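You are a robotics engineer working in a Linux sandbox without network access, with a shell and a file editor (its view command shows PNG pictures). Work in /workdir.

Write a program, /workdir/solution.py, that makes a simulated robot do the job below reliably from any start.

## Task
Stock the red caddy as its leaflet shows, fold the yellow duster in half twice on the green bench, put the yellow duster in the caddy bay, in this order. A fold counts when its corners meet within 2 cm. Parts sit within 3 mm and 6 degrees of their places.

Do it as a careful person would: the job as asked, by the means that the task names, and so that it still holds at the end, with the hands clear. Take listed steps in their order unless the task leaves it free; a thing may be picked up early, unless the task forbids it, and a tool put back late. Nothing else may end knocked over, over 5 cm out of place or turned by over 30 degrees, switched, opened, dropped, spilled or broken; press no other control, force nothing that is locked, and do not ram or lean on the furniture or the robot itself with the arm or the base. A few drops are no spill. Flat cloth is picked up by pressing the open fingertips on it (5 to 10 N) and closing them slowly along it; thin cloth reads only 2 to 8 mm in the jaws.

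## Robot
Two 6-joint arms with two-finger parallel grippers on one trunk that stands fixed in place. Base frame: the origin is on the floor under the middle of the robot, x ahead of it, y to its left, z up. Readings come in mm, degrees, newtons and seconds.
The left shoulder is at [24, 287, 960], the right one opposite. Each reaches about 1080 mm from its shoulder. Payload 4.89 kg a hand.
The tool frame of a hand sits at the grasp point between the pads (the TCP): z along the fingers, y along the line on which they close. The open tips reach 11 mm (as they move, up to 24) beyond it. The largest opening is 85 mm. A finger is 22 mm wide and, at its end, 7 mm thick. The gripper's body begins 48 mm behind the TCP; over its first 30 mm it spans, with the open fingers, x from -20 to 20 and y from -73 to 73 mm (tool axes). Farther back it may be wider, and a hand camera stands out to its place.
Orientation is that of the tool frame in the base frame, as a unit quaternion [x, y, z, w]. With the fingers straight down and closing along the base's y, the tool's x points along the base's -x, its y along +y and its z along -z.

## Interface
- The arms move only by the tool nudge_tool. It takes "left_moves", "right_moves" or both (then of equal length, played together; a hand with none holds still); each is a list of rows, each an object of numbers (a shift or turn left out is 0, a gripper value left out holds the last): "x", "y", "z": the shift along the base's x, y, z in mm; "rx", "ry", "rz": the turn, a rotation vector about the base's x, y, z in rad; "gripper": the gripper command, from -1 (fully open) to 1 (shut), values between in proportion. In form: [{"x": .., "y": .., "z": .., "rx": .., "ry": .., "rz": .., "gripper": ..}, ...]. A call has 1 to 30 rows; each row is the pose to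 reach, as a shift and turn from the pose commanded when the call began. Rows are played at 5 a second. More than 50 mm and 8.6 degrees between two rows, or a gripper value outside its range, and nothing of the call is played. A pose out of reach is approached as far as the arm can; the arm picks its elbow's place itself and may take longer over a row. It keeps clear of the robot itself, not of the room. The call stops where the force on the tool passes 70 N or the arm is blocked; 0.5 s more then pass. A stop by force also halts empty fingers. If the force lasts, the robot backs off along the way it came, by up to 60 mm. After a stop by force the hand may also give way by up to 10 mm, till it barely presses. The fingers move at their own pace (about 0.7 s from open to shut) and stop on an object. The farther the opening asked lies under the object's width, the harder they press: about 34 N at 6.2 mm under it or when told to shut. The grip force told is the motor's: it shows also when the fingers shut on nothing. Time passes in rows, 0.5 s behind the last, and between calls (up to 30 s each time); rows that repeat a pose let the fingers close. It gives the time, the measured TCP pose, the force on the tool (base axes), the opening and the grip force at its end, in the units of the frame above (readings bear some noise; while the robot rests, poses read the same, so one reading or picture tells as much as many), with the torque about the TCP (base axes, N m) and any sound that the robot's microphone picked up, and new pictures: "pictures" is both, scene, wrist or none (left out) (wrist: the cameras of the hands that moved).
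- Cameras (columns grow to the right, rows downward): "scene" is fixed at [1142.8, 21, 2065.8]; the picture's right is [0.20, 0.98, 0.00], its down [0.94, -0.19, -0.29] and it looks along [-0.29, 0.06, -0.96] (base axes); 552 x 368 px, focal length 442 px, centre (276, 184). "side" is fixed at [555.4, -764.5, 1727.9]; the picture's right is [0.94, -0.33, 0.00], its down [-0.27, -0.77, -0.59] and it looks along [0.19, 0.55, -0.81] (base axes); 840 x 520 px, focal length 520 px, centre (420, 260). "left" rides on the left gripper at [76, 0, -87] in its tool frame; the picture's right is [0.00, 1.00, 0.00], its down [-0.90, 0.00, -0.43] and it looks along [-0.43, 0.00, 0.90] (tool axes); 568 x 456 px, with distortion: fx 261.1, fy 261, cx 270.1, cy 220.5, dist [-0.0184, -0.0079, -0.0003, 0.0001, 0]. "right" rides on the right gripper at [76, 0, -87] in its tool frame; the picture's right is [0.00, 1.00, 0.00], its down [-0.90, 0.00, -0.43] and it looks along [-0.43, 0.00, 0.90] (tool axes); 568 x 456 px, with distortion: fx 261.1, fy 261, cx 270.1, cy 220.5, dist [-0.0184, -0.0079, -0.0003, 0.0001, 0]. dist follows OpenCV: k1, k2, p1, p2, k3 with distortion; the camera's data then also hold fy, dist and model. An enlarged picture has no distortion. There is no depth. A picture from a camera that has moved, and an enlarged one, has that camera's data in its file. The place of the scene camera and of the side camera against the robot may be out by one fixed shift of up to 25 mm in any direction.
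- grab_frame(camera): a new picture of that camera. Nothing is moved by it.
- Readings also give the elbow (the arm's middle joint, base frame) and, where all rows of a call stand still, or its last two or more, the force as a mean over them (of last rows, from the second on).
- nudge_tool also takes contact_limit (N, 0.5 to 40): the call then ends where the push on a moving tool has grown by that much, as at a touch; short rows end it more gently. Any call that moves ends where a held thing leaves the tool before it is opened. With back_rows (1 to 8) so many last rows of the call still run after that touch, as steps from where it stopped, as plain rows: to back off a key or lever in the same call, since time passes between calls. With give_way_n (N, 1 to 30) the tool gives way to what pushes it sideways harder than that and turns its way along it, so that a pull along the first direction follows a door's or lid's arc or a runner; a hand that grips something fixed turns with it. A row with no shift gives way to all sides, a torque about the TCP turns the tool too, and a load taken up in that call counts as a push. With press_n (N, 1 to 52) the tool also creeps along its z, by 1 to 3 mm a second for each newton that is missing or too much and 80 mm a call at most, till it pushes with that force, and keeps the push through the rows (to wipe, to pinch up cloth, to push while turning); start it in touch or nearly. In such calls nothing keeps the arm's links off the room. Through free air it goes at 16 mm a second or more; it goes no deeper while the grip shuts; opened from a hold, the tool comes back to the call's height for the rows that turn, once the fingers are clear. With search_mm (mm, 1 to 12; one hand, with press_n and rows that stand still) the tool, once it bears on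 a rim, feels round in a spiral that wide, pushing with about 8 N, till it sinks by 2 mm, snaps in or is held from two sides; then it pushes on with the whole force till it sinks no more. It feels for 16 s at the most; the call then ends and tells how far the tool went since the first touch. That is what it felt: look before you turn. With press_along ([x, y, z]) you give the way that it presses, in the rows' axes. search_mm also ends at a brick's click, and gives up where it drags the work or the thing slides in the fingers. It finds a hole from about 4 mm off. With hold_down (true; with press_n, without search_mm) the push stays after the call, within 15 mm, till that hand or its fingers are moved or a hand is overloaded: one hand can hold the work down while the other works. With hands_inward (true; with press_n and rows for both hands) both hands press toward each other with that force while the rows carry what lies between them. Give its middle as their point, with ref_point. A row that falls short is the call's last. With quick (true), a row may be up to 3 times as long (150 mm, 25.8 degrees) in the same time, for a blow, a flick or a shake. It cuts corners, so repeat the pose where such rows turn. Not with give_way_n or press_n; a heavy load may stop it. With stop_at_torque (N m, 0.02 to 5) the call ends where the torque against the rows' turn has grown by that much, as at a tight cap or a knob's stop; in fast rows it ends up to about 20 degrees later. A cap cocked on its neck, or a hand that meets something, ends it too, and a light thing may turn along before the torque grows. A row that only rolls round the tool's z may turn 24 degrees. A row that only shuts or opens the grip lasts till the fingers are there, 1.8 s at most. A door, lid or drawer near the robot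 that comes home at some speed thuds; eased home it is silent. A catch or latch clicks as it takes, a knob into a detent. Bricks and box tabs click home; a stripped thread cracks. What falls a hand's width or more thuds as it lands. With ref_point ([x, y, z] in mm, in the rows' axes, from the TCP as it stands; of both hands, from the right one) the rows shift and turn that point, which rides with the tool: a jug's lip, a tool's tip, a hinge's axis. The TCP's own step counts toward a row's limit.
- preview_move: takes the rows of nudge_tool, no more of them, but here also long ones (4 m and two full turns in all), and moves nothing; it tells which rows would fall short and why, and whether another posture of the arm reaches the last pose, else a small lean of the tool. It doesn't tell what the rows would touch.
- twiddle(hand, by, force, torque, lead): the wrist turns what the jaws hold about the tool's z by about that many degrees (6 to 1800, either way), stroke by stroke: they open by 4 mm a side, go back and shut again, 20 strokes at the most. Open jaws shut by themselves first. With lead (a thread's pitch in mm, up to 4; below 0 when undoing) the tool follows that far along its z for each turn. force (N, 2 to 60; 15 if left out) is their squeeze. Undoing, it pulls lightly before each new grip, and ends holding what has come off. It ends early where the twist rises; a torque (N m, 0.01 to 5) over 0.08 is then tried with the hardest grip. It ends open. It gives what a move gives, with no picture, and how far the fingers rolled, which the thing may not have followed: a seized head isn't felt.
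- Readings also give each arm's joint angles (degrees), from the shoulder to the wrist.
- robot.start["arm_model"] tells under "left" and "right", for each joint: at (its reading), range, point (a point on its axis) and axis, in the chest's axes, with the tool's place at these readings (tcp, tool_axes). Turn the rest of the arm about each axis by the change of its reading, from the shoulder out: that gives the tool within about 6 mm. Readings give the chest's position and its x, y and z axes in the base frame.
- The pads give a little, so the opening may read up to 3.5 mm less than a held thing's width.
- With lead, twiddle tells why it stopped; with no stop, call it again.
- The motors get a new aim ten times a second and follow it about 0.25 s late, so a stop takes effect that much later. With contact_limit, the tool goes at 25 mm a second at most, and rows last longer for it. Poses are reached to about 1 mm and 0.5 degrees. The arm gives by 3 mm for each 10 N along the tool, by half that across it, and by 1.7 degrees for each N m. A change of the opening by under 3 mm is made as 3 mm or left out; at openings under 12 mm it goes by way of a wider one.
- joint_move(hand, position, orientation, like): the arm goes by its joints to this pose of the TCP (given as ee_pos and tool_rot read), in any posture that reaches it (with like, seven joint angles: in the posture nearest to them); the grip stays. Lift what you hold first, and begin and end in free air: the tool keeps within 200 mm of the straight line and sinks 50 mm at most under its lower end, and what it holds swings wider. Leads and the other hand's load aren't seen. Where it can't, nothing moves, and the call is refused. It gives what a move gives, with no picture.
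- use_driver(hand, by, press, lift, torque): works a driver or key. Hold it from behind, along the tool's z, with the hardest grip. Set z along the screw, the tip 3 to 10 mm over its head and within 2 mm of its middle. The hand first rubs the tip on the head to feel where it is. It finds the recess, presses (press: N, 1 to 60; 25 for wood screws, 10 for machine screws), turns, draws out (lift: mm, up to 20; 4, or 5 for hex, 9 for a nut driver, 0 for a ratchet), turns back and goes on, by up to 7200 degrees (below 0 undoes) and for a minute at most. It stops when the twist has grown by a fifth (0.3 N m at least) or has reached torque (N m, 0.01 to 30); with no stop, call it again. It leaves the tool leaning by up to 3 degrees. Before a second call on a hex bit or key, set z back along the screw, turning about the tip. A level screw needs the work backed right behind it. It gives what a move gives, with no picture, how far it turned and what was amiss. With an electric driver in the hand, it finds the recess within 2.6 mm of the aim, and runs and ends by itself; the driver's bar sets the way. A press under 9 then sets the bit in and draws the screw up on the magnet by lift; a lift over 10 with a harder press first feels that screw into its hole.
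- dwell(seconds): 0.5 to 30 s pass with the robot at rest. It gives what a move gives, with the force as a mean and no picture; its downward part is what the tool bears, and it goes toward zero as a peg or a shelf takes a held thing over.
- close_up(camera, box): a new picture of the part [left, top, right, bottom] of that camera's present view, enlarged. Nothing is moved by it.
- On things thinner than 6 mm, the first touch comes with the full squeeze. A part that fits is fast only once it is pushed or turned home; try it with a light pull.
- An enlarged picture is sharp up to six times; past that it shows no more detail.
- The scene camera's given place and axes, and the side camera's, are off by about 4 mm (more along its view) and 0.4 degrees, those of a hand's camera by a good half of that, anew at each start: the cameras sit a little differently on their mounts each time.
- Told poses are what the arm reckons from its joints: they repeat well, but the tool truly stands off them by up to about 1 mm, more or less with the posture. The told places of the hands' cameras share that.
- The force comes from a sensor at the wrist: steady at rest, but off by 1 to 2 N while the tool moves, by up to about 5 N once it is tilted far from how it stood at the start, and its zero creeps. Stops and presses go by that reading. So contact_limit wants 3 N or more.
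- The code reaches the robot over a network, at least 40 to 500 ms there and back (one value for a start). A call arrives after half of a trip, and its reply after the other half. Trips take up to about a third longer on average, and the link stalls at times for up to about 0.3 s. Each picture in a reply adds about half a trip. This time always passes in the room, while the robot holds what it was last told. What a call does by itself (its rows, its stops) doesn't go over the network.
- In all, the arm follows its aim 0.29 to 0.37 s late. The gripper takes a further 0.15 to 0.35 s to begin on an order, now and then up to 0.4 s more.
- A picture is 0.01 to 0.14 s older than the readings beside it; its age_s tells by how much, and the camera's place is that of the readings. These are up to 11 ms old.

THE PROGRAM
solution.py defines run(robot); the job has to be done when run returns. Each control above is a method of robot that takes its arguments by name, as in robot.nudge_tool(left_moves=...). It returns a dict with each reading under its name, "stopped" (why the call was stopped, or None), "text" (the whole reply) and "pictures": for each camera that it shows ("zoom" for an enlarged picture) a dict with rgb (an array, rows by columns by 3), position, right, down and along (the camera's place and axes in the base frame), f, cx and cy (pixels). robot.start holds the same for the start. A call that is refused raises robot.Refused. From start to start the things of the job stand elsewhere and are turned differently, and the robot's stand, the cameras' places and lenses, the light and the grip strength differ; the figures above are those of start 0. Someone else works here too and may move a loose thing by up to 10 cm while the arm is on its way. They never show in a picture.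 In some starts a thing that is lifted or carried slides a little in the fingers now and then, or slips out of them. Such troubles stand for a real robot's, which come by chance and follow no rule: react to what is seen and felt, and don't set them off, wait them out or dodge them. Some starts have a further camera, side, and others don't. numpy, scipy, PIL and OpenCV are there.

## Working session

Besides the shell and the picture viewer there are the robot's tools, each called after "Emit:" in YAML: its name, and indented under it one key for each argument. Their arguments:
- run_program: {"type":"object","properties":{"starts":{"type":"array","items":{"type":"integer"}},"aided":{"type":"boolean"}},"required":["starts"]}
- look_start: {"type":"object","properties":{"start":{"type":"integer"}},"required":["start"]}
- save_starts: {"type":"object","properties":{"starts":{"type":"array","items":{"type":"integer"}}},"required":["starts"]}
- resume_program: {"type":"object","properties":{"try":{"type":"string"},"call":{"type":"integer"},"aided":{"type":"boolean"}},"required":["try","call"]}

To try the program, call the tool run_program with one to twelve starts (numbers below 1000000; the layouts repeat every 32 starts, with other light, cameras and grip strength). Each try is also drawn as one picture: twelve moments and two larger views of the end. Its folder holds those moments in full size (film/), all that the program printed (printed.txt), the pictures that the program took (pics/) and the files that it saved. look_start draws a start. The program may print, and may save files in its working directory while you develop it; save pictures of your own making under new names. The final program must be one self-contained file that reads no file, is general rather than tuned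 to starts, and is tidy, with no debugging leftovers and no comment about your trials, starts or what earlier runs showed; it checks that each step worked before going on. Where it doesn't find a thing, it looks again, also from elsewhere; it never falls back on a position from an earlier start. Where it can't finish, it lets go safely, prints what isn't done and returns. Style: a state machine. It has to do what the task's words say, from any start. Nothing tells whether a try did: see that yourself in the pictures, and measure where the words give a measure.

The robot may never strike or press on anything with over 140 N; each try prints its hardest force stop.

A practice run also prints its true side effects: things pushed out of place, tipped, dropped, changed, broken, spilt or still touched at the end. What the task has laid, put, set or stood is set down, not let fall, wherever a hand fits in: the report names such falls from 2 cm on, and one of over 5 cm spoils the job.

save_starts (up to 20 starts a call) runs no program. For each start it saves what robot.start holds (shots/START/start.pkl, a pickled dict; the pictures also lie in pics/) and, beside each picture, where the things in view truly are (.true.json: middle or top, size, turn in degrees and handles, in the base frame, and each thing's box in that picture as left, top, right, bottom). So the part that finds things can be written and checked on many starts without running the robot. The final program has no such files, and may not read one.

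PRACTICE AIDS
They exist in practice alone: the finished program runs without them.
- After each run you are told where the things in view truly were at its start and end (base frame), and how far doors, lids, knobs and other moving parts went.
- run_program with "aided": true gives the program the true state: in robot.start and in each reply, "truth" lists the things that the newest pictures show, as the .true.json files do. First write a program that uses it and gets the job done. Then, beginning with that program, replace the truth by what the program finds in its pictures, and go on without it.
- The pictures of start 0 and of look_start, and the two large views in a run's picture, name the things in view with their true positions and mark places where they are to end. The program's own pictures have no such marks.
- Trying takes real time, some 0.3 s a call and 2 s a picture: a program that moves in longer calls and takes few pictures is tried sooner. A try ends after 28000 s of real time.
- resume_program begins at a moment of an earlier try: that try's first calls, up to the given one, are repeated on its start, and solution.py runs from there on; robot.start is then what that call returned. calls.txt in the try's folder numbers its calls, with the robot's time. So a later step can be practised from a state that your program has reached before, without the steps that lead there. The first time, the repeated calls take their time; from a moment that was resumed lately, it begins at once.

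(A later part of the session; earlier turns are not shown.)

```bash
cd /workdir && wc -l src/*.py && cat src/75_fold.py
```

```text
  183 src/10_base.py
  232 src/20_arm.py
  158 src/30_plan.py
  194 src/40_view.py
  167 src/45_bottles.py
   92 src/50_cloth.py
   54 src/60_place.py
   24 src/65_states.py
  279 src/70_stock.py
  250 src/75_fold.py
   60 src/80_job.py
 1693 total


# ---------------------------------------------------------------- the states that fold and stow the duster

DOWN = [0.0, 0.0, -1.0]
PINCH_OPENING, PINCH_FORCE, SHOVE_FORCE = 42.0, 7.0, 8.0
PINCH_INSET = (16.0, 13.0)  # from the hem that is lifted, and from the side hems
WIDE_HOLD, NARROW_HOLD = 269.0, 114.0
LAYING_HEADING = -84.0
OVERHANG, TIP_CLEARANCE, FACE_LEAN = 20.0, 2.0, -60.0
LANDING = 19.0


class Folding:
    """Folds the duster sideways, then away from the robot, and lays it in the bay.

    Open, it is pinched up by two corners. Folded, it is pushed over the bench's edge
    and taken there by its faces, so that all layers are held.
    """

    def __init__(self, place):
        self.place, self.rig = place, place.rig
        self.sheet = self.last_place = None
        self.loose_corner = None  # the heading, from its middle, of the corner where the hems meet
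        self.folds, self.flat_length, self.stowed = 0, 0.0, False

    # ---- helpers

    def carry(self, hems, width, steps=1, **options):
        self.rig.reach(hem_paths(hems, width, steps), **options)

    def check_hold(self):
        for side in SIDES:
            if self.rig.opening(side) < 0.8:
                raise Setback(f"the {side} hand does not hold the duster")

    def corner(self, side, guess, direction, radius):
        found = find_corner(self.place.look(side), guess, unit(direction), radius)
        if found is None:
            raise Setback(f"the {side} hand's camera does not show the duster's corner")
        return found

    def look_at_sheet(self, target, distance, height=CLOTH_HEIGHT):
        """The duster as the left hand sees it from above; the hand follows until all of it shows."""
        for heading in (100, 100, 60, 140):
            view = self.place.look_from("left", target, distance, heading, 15)
            points, shown = yellow_outline([view], target, 420.0, 1.5, height)
            if len(points) < 150:
                return None
            if shown.all():
                return Sheet(points)
            target, distance = above(points.mean(axis=0), 0.0), max(distance, 420.0)
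        return None

    def shove(self, start, goal, angle):
        """Press the open left hand on the duster, turn it by the angle and take it to the goal."""
        rig, opening = self.rig, 80.0
        first = 180.0 - angle / 2

        def pressing(point, heading, height):
            return tips_at(above(point, height), tool_axes(toward(heading), 0), opening)

        self.place.go_alone("left", pressing(start, first, 60.0), opening)
        rig.reach({"left": [pressing(start, first, 18.0)]})
        rig.grip(["left"], [opening] * 7, press_n=SHOVE_FORCE)
        height = rig.pose("left").pos[2] - tip_reach(opening) - BENCH_Z
        if height > 12:
            raise Setback("the fingertips did not come down on the duster")
        path = [pressing(start, first + share * angle, height) for share in (0.5, 1.0)]
        rig.move({"left": path + [pressing(goal, first + angle, height)]}, pace=8.0, rest=1, press_n=SHOVE_FORCE)
        self.place.rise(["left"], 60.0)

    def take_by_faces(self):
        """Shut both hands on the hem that stands out over the edge; gives the place between them."""
        bench, rig = self.place.bench, self.rig
        hold = bench.at_depth((self.sheet.near_left + self.sheet.near_right) / 2, -TIP_CLEARANCE)

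        def hem(back, height, lean):
            return Hem(hold - back * bench.inward, bench.heading, height, lean)

        rig.travel(holding(hem(20, 100, -30), NARROW_HOLD), SAFE_Z, 56.0)
        self.carry([hem(25, 50, -35), hem(55, 45, FACE_LEAN), hem(55, 3, FACE_LEAN)], NARROW_HOLD)
        self.carry([hem(0, 3, FACE_LEAN)], NARROW_HOLD, pace=20.0, rest=1)
        rig.grip(SIDES, [45, 35, 25, 15, 5, 0, 0, 0])
        self.check_hold()
        return hold

    # ---- states

    def find_duster(self):
        place = self.place
        sheet = self.last_place is not None and self.look_at_sheet(self.last_place, 420.0 - 50 * self.folds)
        if not sheet:
            points, _ = yellow_outline(place.overview(), place.caddy.to_base([0, 300, 0]), 600.0, 4.0)
            targets = [points.mean(axis=0)] if len(points) > 60 else []
            for target in targets + list(place.caddy.to_base([[0, 400, 0], [0, 650, 0], [0, 150, 0]])):
                sheet = sheet or self.look_at_sheet(target, 420.0)
        if not sheet:
            raise Setback("the duster is not to be seen")
        self.sheet, self.last_place = sheet, sheet.middle
        if sheet.folds() is None:
            raise Setback("the duster does not lie flat and square")
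        self.folds = sheet.folds()
        return State.PINCH_CORNERS if self.folds == 0 else State.ALIGN

    def pinch_corners(self):
        sheet, rig = self.sheet, self.rig
        ahead = level(sheet.far_left + sheet.far_right - sheet.near_left - sheet.near_right)
        outward = {"left": left_of(ahead), "right": -left_of(ahead)}
        corners = {"left": sheet.near_left, "right": sheet.near_right}
        hems = {"left": level(sheet.far_left - sheet.near_left), "right": level(sheet.far_right - sheet.near_right)}

        def over(side, height):
            spot = corners[side] + PINCH_INSET[0] * hems[side] - PINCH_INSET[1] * outward[side]
            return leaned(side, above(spot, height), tool_axes(outward[side], 0), ahead)

        rig.travel({side: over(side, 70.0) for side in SIDES}, SAFE_Z, PINCH_OPENING)
        for side in SIDES:
            seen = find_corner(self.place.look(side), corners[side], unit(outward[side] - ahead), 45.0)
            if seen is None or span(seen, corners[side]) > 12:
                raise Setback("the duster has moved")
            corners[side] = seen
        rig.reach({side: [over(side, 40.0), over(side, 16.0)] for side in SIDES})
        rig.grip(SIDES, [PINCH_OPENING] * 7, press_n=PINCH_FORCE, press_along=DOWN)
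        rig.grip(SIDES, [*np.linspace(PINCH_OPENING, 0, 10), 0, 0], press_n=PINCH_FORCE, press_along=DOWN)
        self.check_hold()
        return State.FOLD_SIDEWAYS

    def fold_sideways(self):
        """Hang the duster up, lay half of it down toward the caddy and bring the held hem back."""
        place, rig, bench = self.place, self.rig, self.place.bench
        left, right = (rig.pose(side).pos + tip_reach(0) * rig.pose(side).rot[:, 2] for side in SIDES)
        start, heading = above((left + right) / 2, 0.0), heading_of(left_of(right - left))
        beside = max(place.caddy.to_base([0, CADDY_HALF_WIDTH, 0])[1] + 35, 80.0) + FOLDED_SIZE
        free = bench.at_depth(np.array([0.0, beside, BENCH_Z]), DUSTER_SIZE / 2 + 18)
        laying = bench.heading + LAYING_HEADING
        ends = [free + sign * DUSTER_SIZE / 2 * left_of(toward(laying)) for sign in (1, -1)]

        def hem(distance, height):
            return Hem(free + distance * toward(laying), laying, height, 0.0)

        self.carry([Hem(start, heading, 25.0, 0.0)], span(left, right), pace=12.0)
        self.carry([Hem(start, heading, 50.0, 0.0)], WIDE_HOLD, pace=12.0)
        self.check_hold()
        self.carry([Hem(start, heading, 50.0, 0.0), Hem(start + 60 * toward(heading), heading, 290.0, 0.0),
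                    hem(0, 290.0)], WIDE_HOLD, 4, pace=25.0, rest=4)
        self.check_hold()
        self.last_place = free + FOLDED_SIZE / 2 * toward(laying)
        self.carry([hem(0, 290.0), hem(15, 258.0), hem(152, 120.0)], WIDE_HOLD, 3, pace=15.0)
        for leg in (((125, 120.0), (88, 98.0), (52, 52.0)), ((LANDING, 14.0),)):
            side_way = left_of(toward(laying))
            ends = [self.corner(side, end, sign * side_way - toward(laying), 80.0)
                    for side, end, sign in zip(SIDES, ends, (1, -1))]
            free, laying = (ends[0] + ends[1]) / 2, heading_of(left_of(ends[1] - ends[0]))
            self.check_hold()
            self.carry([hem(*place_on_leg) for place_on_leg in leg], WIDE_HOLD, pace=12.0)
        rig.grip(SIDES, [10, 20, 30, 40, 40])
        place.rise(SIDES, 80.0)
        self.folds, self.loose_corner = 1, None
        return State.FIND_DUSTER

    def align(self):
        """Turn and push the folded duster until the hem to be held stands out over the bench's edge."""
        sheet, bench = self.sheet, self.place.bench
        angle = (bench.heading - sheet.heading + 45) % 90 - 45
        if self.folds == 1:
            angle += 90 * (sheet.width > sheet.length)
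        elif self.loose_corner is not None:
            angle += 90 * round(((bench.heading + 135 - self.loose_corner - angle + 180) % 360 - 180) / 90)
        spin = turn(UP, angle)
        turned = (sheet.corners - sheet.middle) @ spin.T
        near_hem = turned[np.argsort(turned @ bench.inward)[:2]].mean(axis=0)
        overhang = -bench.depth(sheet.middle + near_hem)
        if bench.depth(sheet.corners).min() > 5:
            self.flat_length = 2 * np.linalg.norm(near_hem)
        drooping = self.flat_length - 2 * np.linalg.norm(near_hem) > 12
        if abs(angle) < 4 and abs(overhang - OVERHANG) < 6.5 and not drooping:
            return State.FOLD_AWAY if self.folds == 1 else State.STOW
        spot = sheet.middle + (near_hem + 78 * bench.inward) @ spin
        goal = spot + 55 * bench.inward if drooping else bench.at_depth(spot, 78 - OVERHANG)
        self.shove(spot, goal, angle)
        self.last_place = goal + (np.linalg.norm(near_hem) - 78) * bench.inward
        if self.loose_corner is not None:
            self.loose_corner += angle
        return State.FIND_DUSTER

    def fold_away(self):
        """Take the near hem over to the far one."""
        sheet, bench, rig = self.sheet, self.place.bench, self.rig
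        hold = self.take_by_faces()
        grip_depth = (hold - sheet.near_left) @ bench.inward
        aside = ((sheet.near_left - hold) @ bench.left) * bench.left
        far_corner = sheet.far_left - 105 * bench.inward

        def hem(place, distance, height, lean):
            return Hem(place + distance * bench.inward, bench.heading, height, lean)

        self.carry([hem(hold, 0, 3, FACE_LEAN), hem(hold, -10, 60, -45), hem(hold, -60, 110, -25),
                    hem(hold, -5, 150, -10)], NARROW_HOLD, 3, pace=15.0)
        for leg in (((-150, 145, -5), (-95, 115, 0), (-60, 66, 5)), ((-11 - grip_depth, 20, 12),)):
            self.check_hold()
            far_corner = self.corner("left", far_corner, bench.inward + bench.left, 70.0)
            self.carry([hem(far_corner - aside, *place) for place in leg], NARROW_HOLD, pace=12.0)
        rig.grip(SIDES, [12, 20, 30, 30])
        self.carry([hem(far_corner - aside, 8 - grip_depth, 24, 10)], NARROW_HOLD, pace=8.0)
        self.place.rise(SIDES, 80.0)
        self.last_place = far_corner - aside - FOLDED_SIZE / 2 * bench.inward
        self.folds, self.loose_corner = 2, bench.heading + 45
        return State.FIND_DUSTER

    def stow(self):
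        """Carry the duster to the bay, let its far hem touch the floor and lay it down backward."""
        place, bench, caddy = self.place, self.place.bench, self.place.caddy
        hold = self.take_by_faces()
        hanging = FOLDED_SIZE - OVERHANG + TIP_CLEARANCE

        def in_bay(distance, height, lean=-40.0):
            return Hem(caddy.to_base([distance, 45, 0]), caddy.place[2], height, lean)

        self.carry([Hem(hold, bench.heading, 3.0, FACE_LEAN), Hem(hold, bench.heading, 60.0, -45.0),
                    Hem(hold + 40 * bench.inward, bench.heading, hanging + 70, -40.0),
                    in_bay(-30, hanging + 70), in_bay(58, hanging + 20)], NARROW_HOLD, 3, pace=20.0, rest=3)
        self.check_hold()
        self.carry([in_bay(58, hanging + 20), in_bay(40, hanging - 15), in_bay(-20, 55.0), in_bay(-45, 24.0)],
                   NARROW_HOLD, 3, pace=12.0)
        self.rig.grip(SIDES, [12, 20, 20])
        self.carry([in_bay(-72, 44.0)], NARROW_HOLD, pace=8.0)
        self.carry([in_bay(-72, 170.0, -20.0)], NARROW_HOLD)
        self.last_place = caddy.to_base([0, 45, 0])
        return State.INSPECT_BAY

    def inspect_bay(self):
        caddy = self.place.caddy
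        sheet = self.look_at_sheet(self.last_place, 320.0, FLOOR_HEIGHT + CLOTH_HEIGHT)
        if not sheet or np.any(np.abs(caddy.to_local(sheet.outline)[:, :2]) > np.add(BAY_HALF, 4)):
            raise Setback("the duster is not in the bay")
        self.stowed, self.folds = True, sheet.folds()
        return State.FINISH

    def drop_cloth(self):
        """Lower what the hands hold of the duster, open them and draw them up."""
        rig = self.rig
        if any(rig.squeezes(side) and rig.opening(side) > 0.8 for side in SIDES):
            drop = min(lowest_point(rig.pose(side), 40.0) - self.place.caddy.ground(rig.pose(side).pos)
                       for side in SIDES) - 25
            if drop > 0:
                rig.move({side: [shifted(rig.pose(side), -drop * UP)] for side in SIDES}, pace=20.0, contact_limit=6)
        rig.grip(SIDES, [20, 40, 40, 40])
        self.place.rise(SIDES, 80.0)
        return State.FIND_DUSTER
```

```bash
cd /workdir && cat src/50_cloth.py src/65_states.py src/80_job.py exp/dbg.py
```

```text
# ---------------------------------------------------------------- seeing and holding the duster

DUSTER_SIZE, FOLDED_SIZE = 296.0, 146.0
CLOTH_HEIGHT = 3.0

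# A hem held by both hands: its middle on the bench, the heading square to it, the fingertips'
# height, and their lean (below zero they point along the heading).
Hem = namedtuple("Hem", "middle heading height lean")


def yellow_outline(views, centre, radius, step, height=CLOTH_HEIGHT):
    """The outline of the largest yellow patch around a place, and which of its points are in view."""
    offsets = np.arange(-radius, radius + 0.1, step)
    points = grid(centre[0] + offsets, centre[1] + offsets, [BENCH_Z + height]).reshape(len(offsets), -1, 3)
    patch = cv2.morphologyEx(np.uint8(mean_colour(views, "yellow", points) > 0.4), cv2.MORPH_OPEN, np.ones((2, 2)))
    outlines = cv2.findContours(patch, cv2.RETR_EXTERNAL, cv2.CHAIN_APPROX_NONE)[0]
    if not outlines:
        return np.zeros((0, 3)), np.zeros(0, bool)
    columns, rows = max(outlines, key=cv2.contourArea)[:, 0].T
    shown = ndimage.minimum_filter(sum(view.shows(points) for view in views), 7, mode="constant") > 0.9
    return points[rows, columns], shown[rows, columns]


def outermost(outline_points, direction):
    reach = outline_points @ direction
    return above(outline_points[reach > reach.max() - 1.0].mean(axis=0), 0.0)


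def find_corner(view, guess, direction, radius):
    """The duster's corner near the guess that points in this direction, or None."""
    points, shown = yellow_outline([view], guess, radius, 1.0)
    if len(points) < 100 or not shown[(points @ direction).argmax()]:
        return None
    return outermost(points, direction)


class Sheet:
    """The duster as seen from above: its corners, its sides and how often it looks folded."""

    def __init__(self, outline_points):
        self.outline = outline_points
        flat = np.float32(outline_points[:, :2])
        ahead = toward((cv2.minAreaRect(flat)[2] + 45) % 90 - 45)
        left = left_of(ahead)
        self.corners = np.array([outermost(outline_points, unit(a * ahead + b * left))
                                 for a, b in ((-1, 1), (-1, -1), (1, -1), (1, 1))])
        self.near_left, self.near_right, self.far_right, self.far_left = self.corners
        self.middle = self.corners.mean(axis=0)
        lengthwise = (self.far_left + self.far_right - self.near_left - self.near_right) / 2
        crosswise = (self.far_left + self.near_left - self.far_right - self.near_right) / 2
        self.length, self.width = np.linalg.norm(lengthwise), np.linalg.norm(crosswise)
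        self.heading = heading_of(lengthwise - left_of(crosswise))
        self.area = cv2.contourArea(flat)

    def folds(self):
        """0, 1 or 2 by its size; None if it lies in no such shape."""
        sides = (self.length, self.width)
        whole = sum(abs(side - DUSTER_SIZE) < 35 for side in sides)
        halved = sum(abs(side - FOLDED_SIZE) < 25 for side in sides)
        return halved if whole + halved == 2 and abs(self.area / (self.length * self.width) - 1) < 0.2 else None


def tips_at(tip, rot, opening=0.0):
    return Pose(tip - tip_reach(opening) * rot[:, 2], rot)


def leaned(side, tip, rot, axis=None):
    """The fingertips at this place, the hand leaned about the axis as far as the arm's reach asks."""
    outward = left_of(level(tip - SHOULDER[side]))
    axis = outward if axis is None else axis * np.sign(axis @ outward)
    for lean in range(0, 46, 2):
        pose = tips_at(tip, turn(axis, -lean) @ rot)
        if posture(side, pose).stretch < 800:
            break
    return pose


def holding(hem, width):
    """Both hands on the ends of a hem, their cameras outward; close together, the wrists lean apart."""
    left = left_of(toward(hem.heading))
    return {side: leaned(side, above(hem.middle + sign * width / 2 * left, hem.height),
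                         turn(left, hem.lean) @ tool_axes(sign * left, -9.0 if width < 200 else 0.0))
            for side, sign in zip(SIDES, (1, -1))}


def hem_paths(hems, width, steps=1):
    """The two hands' paths through these places of a hem."""
    places = hems[:1] + [Hem(*(a + (b - a) * (k + 1) / steps for a, b in zip(first, second)))
                         for first, second in zip(hems, hems[1:]) for k in range(steps)]
    return {side: [holding(hem, width)[side] for hem in places] for side in SIDES}


class State(Enum):
    FIND_CADDY = auto()
    SURVEY = auto()
    CHOOSE_BOTTLE = auto()
    HOVER = auto()
    GRASP = auto()
    CARRY = auto()
    LOWER = auto()
    RELEASE = auto()
    LET_GO = auto()
    SEARCH_NEARBY = auto()
    SEARCH_BENCH = auto()
    INSPECT_RACK = auto()
    FIND_DUSTER = auto()
    PINCH_CORNERS = auto()
    FOLD_SIDEWAYS = auto()
    ALIGN = auto()
    FOLD_AWAY = auto()
    STOW = auto()
    INSPECT_BAY = auto()
    DROP_CLOTH = auto()
    FINISH = auto()


# ---------------------------------------------------------------- the state machine

# For each state: its action, the state that follows a setback, and how often it may be entered.
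Step = namedtuple("Step", "action after_setback most_visits")


def steps_of(stocking, folding):
    return {
        State.FIND_CADDY: Step(stocking.find_caddy, State.FIND_CADDY, 4),
        State.SURVEY: Step(stocking.survey, State.FIND_CADDY, 4),
        State.CHOOSE_BOTTLE: Step(stocking.choose_bottle, State.FINISH, 120),
        State.HOVER: Step(stocking.hover, State.SEARCH_NEARBY, 60),
        State.GRASP: Step(stocking.grasp, State.LET_GO, 60),
        State.CARRY: Step(stocking.carry, State.LET_GO, 60),
        State.LOWER: Step(stocking.lower, State.LET_GO, 60),
        State.RELEASE: Step(stocking.release, State.LET_GO, 60),
        State.LET_GO: Step(stocking.let_go, State.SEARCH_NEARBY, 60),
        State.SEARCH_NEARBY: Step(stocking.search_nearby, State.SEARCH_BENCH, 60),
        State.SEARCH_BENCH: Step(stocking.search_bench, State.CHOOSE_BOTTLE, 20),
        State.INSPECT_RACK: Step(stocking.inspect_rack, State.INSPECT_RACK, 8),
        State.FIND_DUSTER: Step(folding.find_duster, State.FINISH, 40),
        State.PINCH_CORNERS: Step(folding.pinch_corners, State.DROP_CLOTH, 10),
        State.FOLD_SIDEWAYS: Step(folding.fold_sideways, State.DROP_CLOTH, 6),
        State.ALIGN: Step(folding.align, State.DROP_CLOTH, 24),
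        State.FOLD_AWAY: Step(folding.fold_away, State.DROP_CLOTH, 6),
        State.STOW: Step(folding.stow, State.DROP_CLOTH, 4),
        State.INSPECT_BAY: Step(folding.inspect_bay, State.FIND_DUSTER, 4),
        State.DROP_CLOTH: Step(folding.drop_cloth, State.FIND_DUSTER, 20),
    }


def left_undone(stocking, folding):
    undone = [f"the {bottle.name} is not in its hole" for bottle in BOTTLES if bottle not in stocking.seated]
    if folding.folds != 2:
        undone.append("the duster is not folded twice")
    if not folding.stowed:
        undone.append("the duster is not in the bay")
    return undone


def run(robot):
    place = Workplace(robot)
    stocking, folding = Stocking(place), Folding(place)
    steps, visits = steps_of(stocking, folding), Counter()
    state = State.FIND_CADDY
    while state is not State.FINISH and visits[state] < steps[state].most_visits:
        visits[state] += 1
        try:
            state = steps[state].action()
        except (Setback, robot.Refused) as setback:
            print(f"{state.name}: {setback}")
            state = steps[state].after_setback
    try:
        place.park()
    except (Setback, robot.Refused) as setback:
        print(f"The hands could not be drawn back: {setback}")
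    undone = left_undone(stocking, folding)
    print("Not done: " + "; ".join(undone) + "." if undone else "The job is done.")


# ---- debugging wrapper
import json as _json, time as _time
np.set_printoptions(precision=1, suppress=True, linewidth=200)
_T={}; _LOG=[]; _S={'state':'start','trail':[]}; QUIET=globals().get('QUIET',1)
_pic=Rig.picture
def _picture(self,camera):
    p=_pic(self,camera)
    for t in self.reading.get('truth') or []: _T[t['name']]=t
    _LOG.append(dict(tag=camera+' '+_S['state'],truth=self.reading.get('truth'),clock=self.reading['clock'],mounts={s:_S['place'].mounts[s].tolist() for s in SIDES},pose={s:[self.pose(s).pos.tolist(),self.pose(s).rot.tolist(),self.opening(s)] for s in SIDES}))
    _json.dump(_LOG,open('log.json','w')); return p
Rig.picture=_picture
def _note(*a):
    open('notes.txt','a').write(' '.join(str(x) for x in a)+'\n')
_play=Rig.play
def _playw(self,steps,**k):
    st=_play(self,steps,**k)
    if (st and not (_S['state']=='LOWER' and 'as was asked' in st) and not (_S['state']=='ALIGN' and 'left the tool' in st)) or 'search_mm' in k: _note('    stop',self.reading['clock'],list(k),st and st[11:90])
    return st
Rig.play=_playw
def _cloth():
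    t=_T.get('yellow duster')
    if not t: return ''
    c=np.array(t['own_corners']); D=lambda i,j: round(float(np.linalg.norm(c[i]-c[j])))
    return ' '.join('%d,%d,%d'%(p[0],p[1],p[2]-740) for p in c)+' top %d | %d %d | %d %d %d %d'%(t['top_z']-740,D(0,3),D(1,2),D(0,1),D(2,3),D(0,2),D(1,3))
_fc=find_corner
def find_corner(view,guess,direction,radius):
    r=_fc(view,guess,direction,radius); t=_T.get('yellow duster')
    if t:
        c=np.array(t['own_corners']); _note('    corner',r if r is None else r[:2],'guess',guess[:2],'err',None if r is None else (r-c[np.argmin(np.linalg.norm(c-r,axis=1))])[:2],_cloth(),[_S['place'].rig.opening(s) for s in SIDES])
    return r
def _ser(o):
    if isinstance(o,np.ndarray): return 'np.array(%r)'%o.round(5).tolist()
    if isinstance(o,Bottle): return 'BOTTLES[%d]'%[b.name for b in BOTTLES].index(o.name)
    if isinstance(o,tuple) and hasattr(o,'_fields'): return '%s(%s)'%(type(o).__name__,','.join(map(_ser,o)))
    if isinstance(o,Caddy): return 'Caddy(*%r)'%o.place.tolist()
    if isinstance(o,Bench): return 'Bench(%r,%r)'%(o.point.tolist(),float(o.heading))
    if isinstance(o,Sheet): return 'Sheet(%s)'%_ser(o.outline.round(1))
    if isinstance(o,dict): return ('Counter({%s})' if isinstance(o,Counter) else '{%s}')%','.join(_ser(k)+':'+_ser(v) for k,v in o.items())
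    if isinstance(o,set): return 'set([%s])'%','.join(map(_ser,o))
    if isinstance(o,(list,tuple)): return '[%s]'%','.join(map(_ser,o))
    return repr(o.item() if isinstance(o,np.generic) else o)
_ls=label_sense
def label_sense(b,st,v):
    r=_ls(b,st,v); _note('    label',b.name,round(r,2)); return r
_steps=steps_of
def steps_of(stocking,folding):
    place=stocking.place; rig=place.rig; _S['place']=place
    for t in rig.reading.get('truth') or []: _T[t['name']]=t
    _LOG.append(dict(tag='start',truth=rig.reading.get('truth') or []))
    S=_steps(stocking,folding)
    def wrap(st,f):
        def g():
            open('states.txt','a').write('%s\t%s\t%s\n'%(st.name,rig.reading['clock'],_ser([{k:v for k,v in vars(o).items() if k not in ('rig','place')} for o in (place,stocking,folding)])))
            c0=place.caddy; _S['state']=st.name; t0=_time.time(); n=None
            try:
                n=f(); return n
            except Exception as e:
                _note('  !!',type(e).__name__,e); raise
            finally:
                b=stocking.bottle; x=''
                if place.caddy is not c0 and st.value>2: _note('  !! caddy now',place.caddy.place)
                if st.value<=12 and b and st not in (State.CHOOSE_BOTTLE,State.INSPECT_RACK):
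                    x=b.name[:5]; p=stocking.plan
                    if b in place.stands and b.name in _T: x+=' err %s tilt %s axis %s'%(middle_of(b,place.stands[b])-_T[b.name]['centre'],_T[b.name].get('tilt'),place.stands[b].axis.round(2).tolist())
                    if p and st==State.HOVER: x+=' %s %s score %.1f'%(p.side,tuple(p.grasp),p.score)
                    if p and st in (State.GRASP,State.CARRY,State.LOWER,State.LET_GO): x+=' w %.1f off %s F %s'%(rig.opening(p.side),rig.pose(p.side).pos-p.place.pos,rig.reading[p.side+'_force'])
                if st==State.SURVEY and place.bench: x='caddy %s bench %s %.1f mounts %s %s '%(place.caddy.place,place.bench.point[0],place.bench.heading,place.mounts['right'],place.mounts['left'])+' '.join('%s %.1f'%(b.name[:3],span(s.foot,_T[b.name]['centre']) if b.name in _T else -1) for b,s in place.stands.items())
                if st in (State.FIND_DUSTER,State.INSPECT_BAY) and folding.sheet:
                    s=folding.sheet; x='%s hd %.1f %.0f x %.0f fill %.2f || %s'%(' '.join('%.0f,%.0f'%tuple(p[:2]) for p in s.corners),s.heading,s.length,s.width,s.area/s.length/s.width,_cloth())
                if st!=State.CHOOSE_BOTTLE: _note('%4.0f %3.0fs %d %s'%(rig.reading['clock'],_time.time()-t0,len(_LOG),st.name),x)
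        return g
    S={k:v._replace(action=wrap(k,v.action)) for k,v in S.items()}
    if rig.reading['clock']>0.5:
        key=min(RESUME,key=lambda k:abs(k[0]-rig.reading['clock'])); name,vals=RESUME[key]; _note('resumed',key,name,rig.reading['clock'])
        for o,v in zip((place,stocking,folding),vals): vars(o).update(v)
        first=S[State.FIND_CADDY]; S[State.FIND_CADDY]=first._replace(action=lambda:(S.__setitem__(State.FIND_CADDY,first),State[name])[1])
    if 'hook' in globals(): hook(S,stocking,folding,place)
    return S
```

```bash
cd /workdir && cat src/10_base.py src/20_arm.py src/60_place.py
```

```text
"""Stock the red caddy, fold the yellow duster in half twice and lay it in the caddy's bay.

Lengths are in mm, angles in degrees, places in the robot's base frame.
"""
from collections import Counter, namedtuple
from enum import Enum, auto

import cv2
import numpy as np
from scipy import ndimage
from scipy.optimize import least_squares
from scipy.spatial.transform import Rotation
from scipy.stats import siegelslopes

SIDES = ("left", "right")
UP = np.array([0.0, 0.0, 1.0])
BENCH_Z = 740.0

# The caddy in its own axes: from the bay's middle on the bench, toward the rack, leftward, up.
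BAY_HALF = (107.3, 146.0)
CADDY_NEAR, CADDY_FAR, CADDY_HALF_WIDTH = -111.1, 175.7, 150.3
FLOOR_HEIGHT, RIM_HEIGHT, HOLE_RIM_HEIGHT = 3.8, 25.2, 24.0
HOLE_ROW = 141.2

# profile: (radius, height) from the foot up; bands: (from, to, colour) along the height;
# grips: heights at which the pads may take it; hole: its place along the rack and its radius.
Bottle = namedtuple("Bottle", "name profile bands grips hole hole_radius")
BOTTLES = (  # in the order of the leaflet's steps
    Bottle("oil dropper", ((17, 0), (17, 60), (9.3, 70), (9.3, 82), (5, 82), (1.8, 102)),
           ((0, 70, "orange"), (70, 102, "red")), (48, 52), 124.0, 17.9),
    Bottle("thread locker", ((9.5, 0), (9.5, 48), (7, 48), (7, 56), (3, 70)),
           ((0, 48, "blue"), (48, 70, "white")), (45,), 80.0, 10.4),
    Bottle("grease pot", ((23, 0), (23, 37), (24, 37), (24, 54), (23, 55)),
           ((0, 55, "green"),), (46,), 30.0, 23.9),
    Bottle("sealant stick", ((12, 0), (12, 74), (11, 75)),
           ((0, 75, "yellow"),), (58, 64), -22.0, 12.9),
    Bottle("leak tester", ((20, 0), (20, 66), (13, 76), (13, 94)),
           ((0, 76, "white"), (76, 94, "blue")), (52, 57), -72.0, 20.9),
    Bottle("graphite puffer", ((14.5, 0), (14.5, 74.5), (13, 76)),
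           ((0, 76, "black"),), (58, 65), -125.0, 15.4),
)

# Where shape and colour do not tell a bottle's top from its foot, a band on its label does:
# the heights that it runs between, and whether it is lighter (1) or darker (-1) than the rest.
LABEL_BANDS = {"grease pot": (12, 23, 1), "sealant stick": (40, 49, -1), "graphite puffer": (46, 56, 1)}

Pose = namedtuple("Pose", "pos rot")
Stand = namedtuple("Stand", "foot axis")


class Setback(Exception):
    """A step did not work; the state machine decides how to go on."""


# ---------------------------------------------------------------- geometry

def unit(v):
    v = np.asarray(v, float)
    return v / np.linalg.norm(v, axis=-1, keepdims=True)


def span(a, b):
    """The distance between two points as seen from above."""
    return float(np.hypot(a[0] - b[0], a[1] - b[1]))


def level(v):
    return unit([v[0], v[1], 0.0])


def toward(heading):
    return np.array([np.cos(np.radians(heading)), np.sin(np.radians(heading)), 0.0])


def heading_of(v):
    return float(np.degrees(np.arctan2(v[1], v[0])))


def left_of(v):
    return np.cross(UP, v)


def above(point, height):
    """The point at this height over the bench."""
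    return np.array([point[0], point[1], BENCH_Z + height])


def turn(axis, angle):
    return Rotation.from_rotvec(unit(axis) * np.radians(angle)).as_matrix()


def rotation_between(a, b):
    return Rotation.from_matrix(b @ a.T).as_rotvec()


def blend(a, b, share):
    rot = Rotation.from_rotvec(share * rotation_between(a.rot, b.rot)).as_matrix() @ a.rot
    return Pose(a.pos + share * (b.pos - a.pos), rot)


def shifted(pose, by):
    return Pose(pose.pos + by, pose.rot)


def tool_axes(ahead, tilt, up=UP):
    """Fingers pointing against `up`, leaned toward `ahead`; the camera is on the side ahead."""
    sin, cos = np.sin(np.radians(tilt)), np.cos(np.radians(tilt))
    x, z = ahead * cos + up * sin, ahead * sin - up * cos
    return np.column_stack([x, np.cross(z, x), z])


def across(axis):
    """Two unit vectors square to the axis and to each other."""
    first = unit(np.cross(axis, [0.0, 1.0, 0.0] if abs(axis[2]) > 0.7 else UP))
    return first, np.cross(axis, first)


def bottle_radius(bottle):
    return max(radius for radius, _ in bottle.profile)


def bottle_height(bottle):
    return bottle.profile[-1][1]


def radius_at(bottle, height):
    radii, heights = np.transpose(bottle.profile)
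    return np.interp(height, heights, radii, left=-1.0, right=-1.0)


def upright(stand):
    return stand.axis[2] > 0.99


def middle_of(bottle, stand):
    return stand.foot + bottle_height(bottle) / 2 * stand.axis


class Bench:
    """The bench's front edge: a point on it and the heading from there into the bench."""

    def __init__(self, point, heading):
        self.point, self.heading = above(point, 0.0), heading
        self.inward, self.left = toward(heading), toward(heading + 90)

    def depth(self, points):
        return (points - self.point) @ self.inward

    def at_depth(self, point, depth):
        """The place level with this point that lies so far in from the edge."""
        return above(point + (depth - self.depth(point)) * self.inward, 0.0)


class Caddy:
    """Where the caddy stands."""

    def __init__(self, x, y, heading):
        self.place = np.array([x, y, heading], float)
        self.origin = above((x, y), 0.0)
        self.ahead = toward(heading)
        self.axes = np.array([self.ahead, left_of(self.ahead), UP])

    def to_base(self, local):
        return self.origin + np.asarray(local, float) @ self.axes

    def to_local(self, points):
        return (np.asarray(points, float) - self.origin) @ self.axes.T

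    def seat(self, bottle):
        """Where this bottle's foot belongs."""
        return self.to_base([HOLE_ROW, bottle.hole, FLOOR_HEIGHT])

    def covers(self, points, margin=0.0):
        u, v, _ = np.moveaxis(self.to_local(points), -1, 0)
        return ((u > CADDY_NEAR - margin) & (u < CADDY_FAR + margin)
                & (np.abs(v) < CADDY_HALF_WIDTH + margin))

    def ground(self, points):
        """The height of what a thing would rest on at these places."""
        on_rack = self.to_local(points)[..., 0] > BAY_HALF[0]
        return BENCH_Z + self.covers(points) * np.where(on_rack, RIM_HEIGHT, FLOOR_HEIGHT)


# ---------------------------------------------------------------- the arms' shape and reach

SHOULDER = {"left": np.array([60.0, 420.0, 960.0]), "right": np.array([60.0, -420.0, 960.0])}
WRIST_OFFSET = {"left": -134.0, "right": 134.0}
UPPER_ARM, FOREARM, WRIST_LINK, TOOL_LENGTH = 425.0, 392.0, 100.0, 242.0
LONGEST_STRETCH, WIDEST_ROLL, WIDEST_OPENING = 811.0, 170.0, 85.0
CAMERA_ON_TOOL = np.array([76.0, 0.0, -87.0])
CAMERA_SIGHT = np.array([-0.267, 0.0, 0.964])  # the middle of what the fingers leave in view

Posture = namedtuple("Posture", "stretch roll sway links")


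def tip_reach(opening):
    """How far the fingertips stand beyond the TCP."""
    return 24.0 - 13.0 * (max(opening - 5.0, 0.0) / 80.0) ** 2.4


def wrist_axes(side, pos, fingers):
    """The wrist's middle, the arm's outward and sideways axes, and the wrist link's axis."""
    wrist = pos - TOOL_LENGTH * fingers
    out = wrist - SHOULDER[side]
    skew = np.arcsin(np.clip(WRIST_OFFSET[side] / np.hypot(out[0], out[1]), -1.0, 1.0))
    radial = toward(heading_of(out) - np.degrees(skew))
    sideways = left_of(radial)
    return wrist, radial, sideways, unit(np.cross(fingers, sideways))


def posture(side, pose):
    """How far the arm is stretched, its last joint rolled and its tool swayed, and its links."""
    fingers = pose.rot[:, 2]
    wrist, radial, sideways, link = wrist_axes(side, pose.pos, fingers)
    knee = wrist - WRIST_LINK * link
    out, rise = (knee - SHOULDER[side]) @ radial, knee[2] - SHOULDER[side][2]
    stretch = np.hypot(out, rise)
    bend = (UPPER_ARM ** 2 + stretch ** 2 - FOREARM ** 2) / (2 * UPPER_ARM * stretch)
    slope = np.arctan2(rise, out) + np.arccos(np.clip(bend, -1.0, 1.0))
    elbow = SHOULDER[side] + UPPER_ARM * (radial * np.cos(slope) + UP * np.sin(slope))
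    offset = WRIST_OFFSET[side] * sideways
    links = ((elbow, knee - offset), (knee - 1.25 * offset, knee),
             (knee - 25 * link, wrist), (wrist - 25 * fingers, wrist + 95 * fingers))
    roll = np.degrees(np.arctan2(link @ pose.rot[:, 1], -link @ pose.rot[:, 0]))
    return Posture(stretch, roll, np.degrees(np.arcsin(fingers @ sideways)), links)


def reachable(side, pose):
    arm = posture(side, pose)
    return 250 < arm.stretch < LONGEST_STRETCH and abs(arm.roll) < WIDEST_ROLL and abs(arm.sway) < 60


def rolled(side, pos, fingers, roll):
    """The pose with these fingers and this angle of the last joint."""
    x = turn(fingers, roll) @ -wrist_axes(side, pos, fingers)[3]
    return Pose(pos, np.column_stack([x, np.cross(fingers, x), fingers]))


def hand_boxes(opening):
    """The gripper as boxes in tool axes: their lower and their upper corners."""
    gap, tip = opening / 2, tip_reach(opening)
    finger = [(11, gap, gap + 7, tip - 38, tip),
              (11, gap + 7, gap + 12.5, tip - 38, tip - 6),
              (18, gap - 2, gap + 18, tip - 50, tip - 37),
              (18, gap - 2, gap + 33, tip - 62, tip - 43),
              (20, 10, (gap + 33 + 62 + 0.16 * opening) / 2, tip - 80, tip - 60),
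              (20, 10, 62 + 0.16 * opening, -96, tip - 78)]
    boxes = [((-x, y0, z0), (x, y1, z1)) for x, y0, y1, z0, z1 in finger]
    boxes += [((-x, -y1, z0), (x, -y0, z1)) for x, y0, y1, z0, z1 in finger]
    boxes += [((-20, -32, -104), (20, 32, -48)), ((-38, -38, -160), (38, 38, -103)),
              ((-56, -18, -122), (-28, 18, -84)), ((37, -18, -128), (100, 18, -84))]
    return np.array(boxes, float).transpose(1, 0, 2)


def box_corners(boxes):
    picks = np.array([[i, j, k] for i in (0, 1) for j in (0, 1) for k in (0, 1)], bool)
    return np.where(picks, boxes[1][:, None], boxes[0][:, None])


def hand_gap(pose, opening, points):
    """The least distance from the gripper to the points."""
    local = (points - pose.pos) @ pose.rot
    local = local[np.linalg.norm(local - [20, 0, -65], axis=1) < 150]
    if not len(local):
        return 50.0
    low, high = hand_boxes(opening)
    outside = np.maximum(low - local[:, None], local[:, None] - high).clip(min=0)
    return float(np.sqrt((outside ** 2).sum(axis=2).min()))


def lowest_point(pose, opening):
    return float(pose.pos[2] + (box_corners(hand_boxes(opening)) @ pose.rot[2]).min())


def link_gap(side, pose, points, radius=48.0):
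    """The least distance from the forearm and the wrist to the points."""
    gap = np.inf
    for a, b in posture(side, pose).links:
        share = np.clip((points - a) @ (b - a) / ((b - a) @ (b - a)), 0, 1)
        gap = min(gap, np.linalg.norm(points - a - share[:, None] * (b - a), axis=1).min())
    return float(gap - radius)


def bottle_points(bottle, stand, step=5.0, around=20):
    """Points all over a bottle's skin."""
    top = bottle_height(bottle)
    heights = np.linspace(0, top, int(top / step) + 1)
    radii = np.append(radius_at(bottle, heights), [bottle.profile[-1][0] / 2, 0.0])
    heights = np.append(heights, [top, top])
    angles = np.linspace(0, 2 * np.pi, around, endpoint=False)
    first, second = across(stand.axis)
    ring = np.outer(np.cos(angles), first) + np.outer(np.sin(angles), second)
    return (stand.foot + heights[:, None, None] * stand.axis + radii[:, None, None] * ring).reshape(-1, 3)


def grid(us, vs, heights):
    return np.stack(np.meshgrid(us, vs, heights), axis=-1).reshape(-1, 3)


def caddy_points(caddy):
    """Points on the caddy's walls and rack, and on a slope behind it for the leaflet."""
    lengthwise = np.arange(CADDY_NEAR, CADDY_FAR, 6.0)
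    crosswise = np.linspace(-CADDY_HALF_WIDTH, CADDY_HALF_WIDTH, 51)
    wall = [RIM_HEIGHT / 2, RIM_HEIGHT]
    leaflet = grid([CADDY_FAR + 15], np.arange(-330, 331, 20.0), np.arange(0, 270, 20.0))
    leaflet[:, 0] += 0.55 * leaflet[:, 2]
    return caddy.to_base(np.vstack([
        grid(lengthwise, [-CADDY_HALF_WIDTH, -BAY_HALF[1], BAY_HALF[1], CADDY_HALF_WIDTH], wall),
        grid([CADDY_NEAR, -BAY_HALF[0], BAY_HALF[0]], crosswise, wall),
        grid(np.linspace(BAY_HALF[0], CADDY_FAR, 10), crosswise, [RIM_HEIGHT]), leaflet]))


# ---------------------------------------------------------------- moving

class Rig:
    """The robot's controls, in absolute poses."""

    def __init__(self, robot):
        self.robot = robot
        self.reading = robot.start

    def pose(self, side):
        return Pose(np.array(self.reading[side + "_ee_pos"], float),
                    Rotation.from_quat(self.reading[side + "_tool_rot"]).as_matrix())

    def opening(self, side):
        return self.reading[side + "_grip_width"]

    def squeezes(self, side):
        return self.reading[side + "_grip_force"] > 8

    def picture(self, camera):
        reply = self.robot.grab_frame(camera=camera)
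        self.reading = {**self.reading, **reply}
        return reply["pictures"][camera]

    def play(self, steps, **options):
        """Play rows of (pose, opening) for each side; gives the reason of a stop, or None."""
        base = {side: self.pose(side) for side in steps}
        for first in range(0, len(next(iter(steps.values()))), 30):
            moves = {}
            for side, rows in steps.items():
                part = rows[first:first + 30]
                moves[side + "_moves"] = [self.row(base[side], *row) for row in part]
                base[side] = part[-1][0]
            self.reading = self.robot.nudge_tool(**moves, **options)
            if self.reading["stopped"]:
                return self.reading["stopped"]
        return None

    @staticmethod
    def row(base, pose, opening):
        change = np.concatenate([pose.pos - base.pos, rotation_between(base.rot, pose.rot)])
        row = dict(zip(("x", "y", "z", "rx", "ry", "rz"), (round(float(c), 5) for c in change)))
        if opening is not None:
            row["gripper"] = float(np.clip(1 - 2 * opening / WIDEST_OPENING, -1, 1))
        return row

    def move(self, paths, pace=45.0, opening=None, rest=0, **options):
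        """Take the hands together through their lists of poses, `pace` mm a row at most."""
        steps = {side: [] for side in paths}
        here = {side: self.pose(side) for side in paths}
        for goals in zip(*paths.values()):
            goals = dict(zip(paths, goals))
            count = max(1, int(np.ceil(max(
                max(np.linalg.norm(goals[side].pos - here[side].pos) / pace,
                    np.degrees(np.linalg.norm(rotation_between(here[side].rot, goals[side].rot))) / 8.0)
                for side in paths))))
            for side in paths:
                steps[side] += [(blend(here[side], goals[side], (k + 1) / count), opening)
                                for k in range(count)]
            here = goals
        return self.play({side: rows + rows[-1:] * rest for side, rows in steps.items()}, **options)

    def reach(self, paths, **options):
        """A move that has to arrive."""
        stop = self.move(paths, **options)
        if stop:
            raise Setback(stop)
        for side, path in paths.items():
            if np.linalg.norm(self.pose(side).pos - path[-1].pos) > 8:
                raise Setback(f"the {side} hand fell short")

    def settle(self, side, goal, within=0.35):
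        """Take out what is left between the hand and its goal."""
        for _ in range(3):
            if np.linalg.norm(self.pose(side).pos - goal.pos) < within:
                return
            self.reach({side: [goal]}, pace=10.0, rest=1)

    def grip(self, sides, openings, **options):
        """Take the jaws through these openings with the hands at rest."""
        return self.play({side: [(self.pose(side), opening) for opening in openings] for side in sides},
                         **options)

    def travel(self, goals, floor, opening=None):
        """Take empty hands to their goals: up over the floor, across, then down."""
        paths = {}
        legs = 1
        for side, goal in goals.items():
            legs = max(legs, int(abs(posture(side, goal).roll - posture(side, self.pose(side)).roll) / 38) + 1,
                       int(span(goal.pos, self.pose(side).pos) / 220) + 1)
        for side, goal in goals.items():
            start = self.pose(side)
            rolls = posture(side, start).roll, posture(side, goal).roll
            path = []
            for share in np.linspace(0, 1, legs + 1):
                pos = start.pos + share * (goal.pos - start.pos)
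                fingers = unit(start.rot[:, 2] + share * (goal.rot[:, 2] - start.rot[:, 2]))
                pos[2] = max(pos[2], floor + 26)
                path.append(rolled(side, pos, fingers, rolls[0] + share * (rolls[1] - rolls[0])))
            paths[side] = path + [goal]
        self.reach(paths, opening=opening)




# ---------------------------------------------------------------- what the robot knows of its place

PARKED = {"left": Pose(np.array([480.0, 520.0, 1050.0]), tool_axes(toward(180), 0)),
          "right": Pose(np.array([440.0, -560.0, 1050.0]), tool_axes(toward(180), 0))}
SAFE_Z = BENCH_Z + 135


class Workplace:
    """The robot at its bench, and where the things were last seen."""

    def __init__(self, robot):
        self.rig = Rig(robot)
        self.fixed_cameras = [camera for camera in robot.start["pictures"] if camera not in SIDES]
        self.mounts = {side: np.zeros(6) for side in SIDES}
        self.caddy = self.bench = None
        self.stands = {}

    def room(self, without=None):
        return Room(self.caddy, self.bench,
                    {bottle: stand for bottle, stand in self.stands.items() if bottle != without})

    def park(self, sides=SIDES):
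        goals = {side: PARKED[side] for side in sides
                 if np.linalg.norm(self.rig.pose(side).pos - PARKED[side].pos) > 20}
        if goals:
            self.rig.travel(goals, SAFE_Z)

    def go_alone(self, side, pose, opening=WIDEST_OPENING):
        """Take one empty hand somewhere, with the other one out of its way."""
        self.park([other for other in SIDES if other != side])
        self.rig.travel({side: pose}, SAFE_Z, opening)

    def rise(self, sides, height):
        """Lift the hands straight up until their fingertips are this high over the bench."""
        for _ in range(3):
            poses = {side: self.rig.pose(side) for side in sides}
            if not self.rig.move({side: [shifted(pose, max(BENCH_Z + height - lowest_point(pose, 0.0), 0.0) * UP)]
                                  for side, pose in poses.items()}, pace=25.0):
                return
        raise Setback("a hand cannot be lifted")

    def look(self, side):
        return View(self.rig.picture(side), self.rig.pose(side), self.rig.opening(side), self.mounts[side])

    def look_from(self, side, target, distance, heading, tilt):
        self.go_alone(side, viewpoint(self.room(), side, target, distance, heading, tilt))
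        return self.look(side)

    def overview(self):
        """The fixed cameras' views, with the arms drawn back."""
        self.park()
        return [View(self.rig.picture(camera)) for camera in self.fixed_cameras]
```

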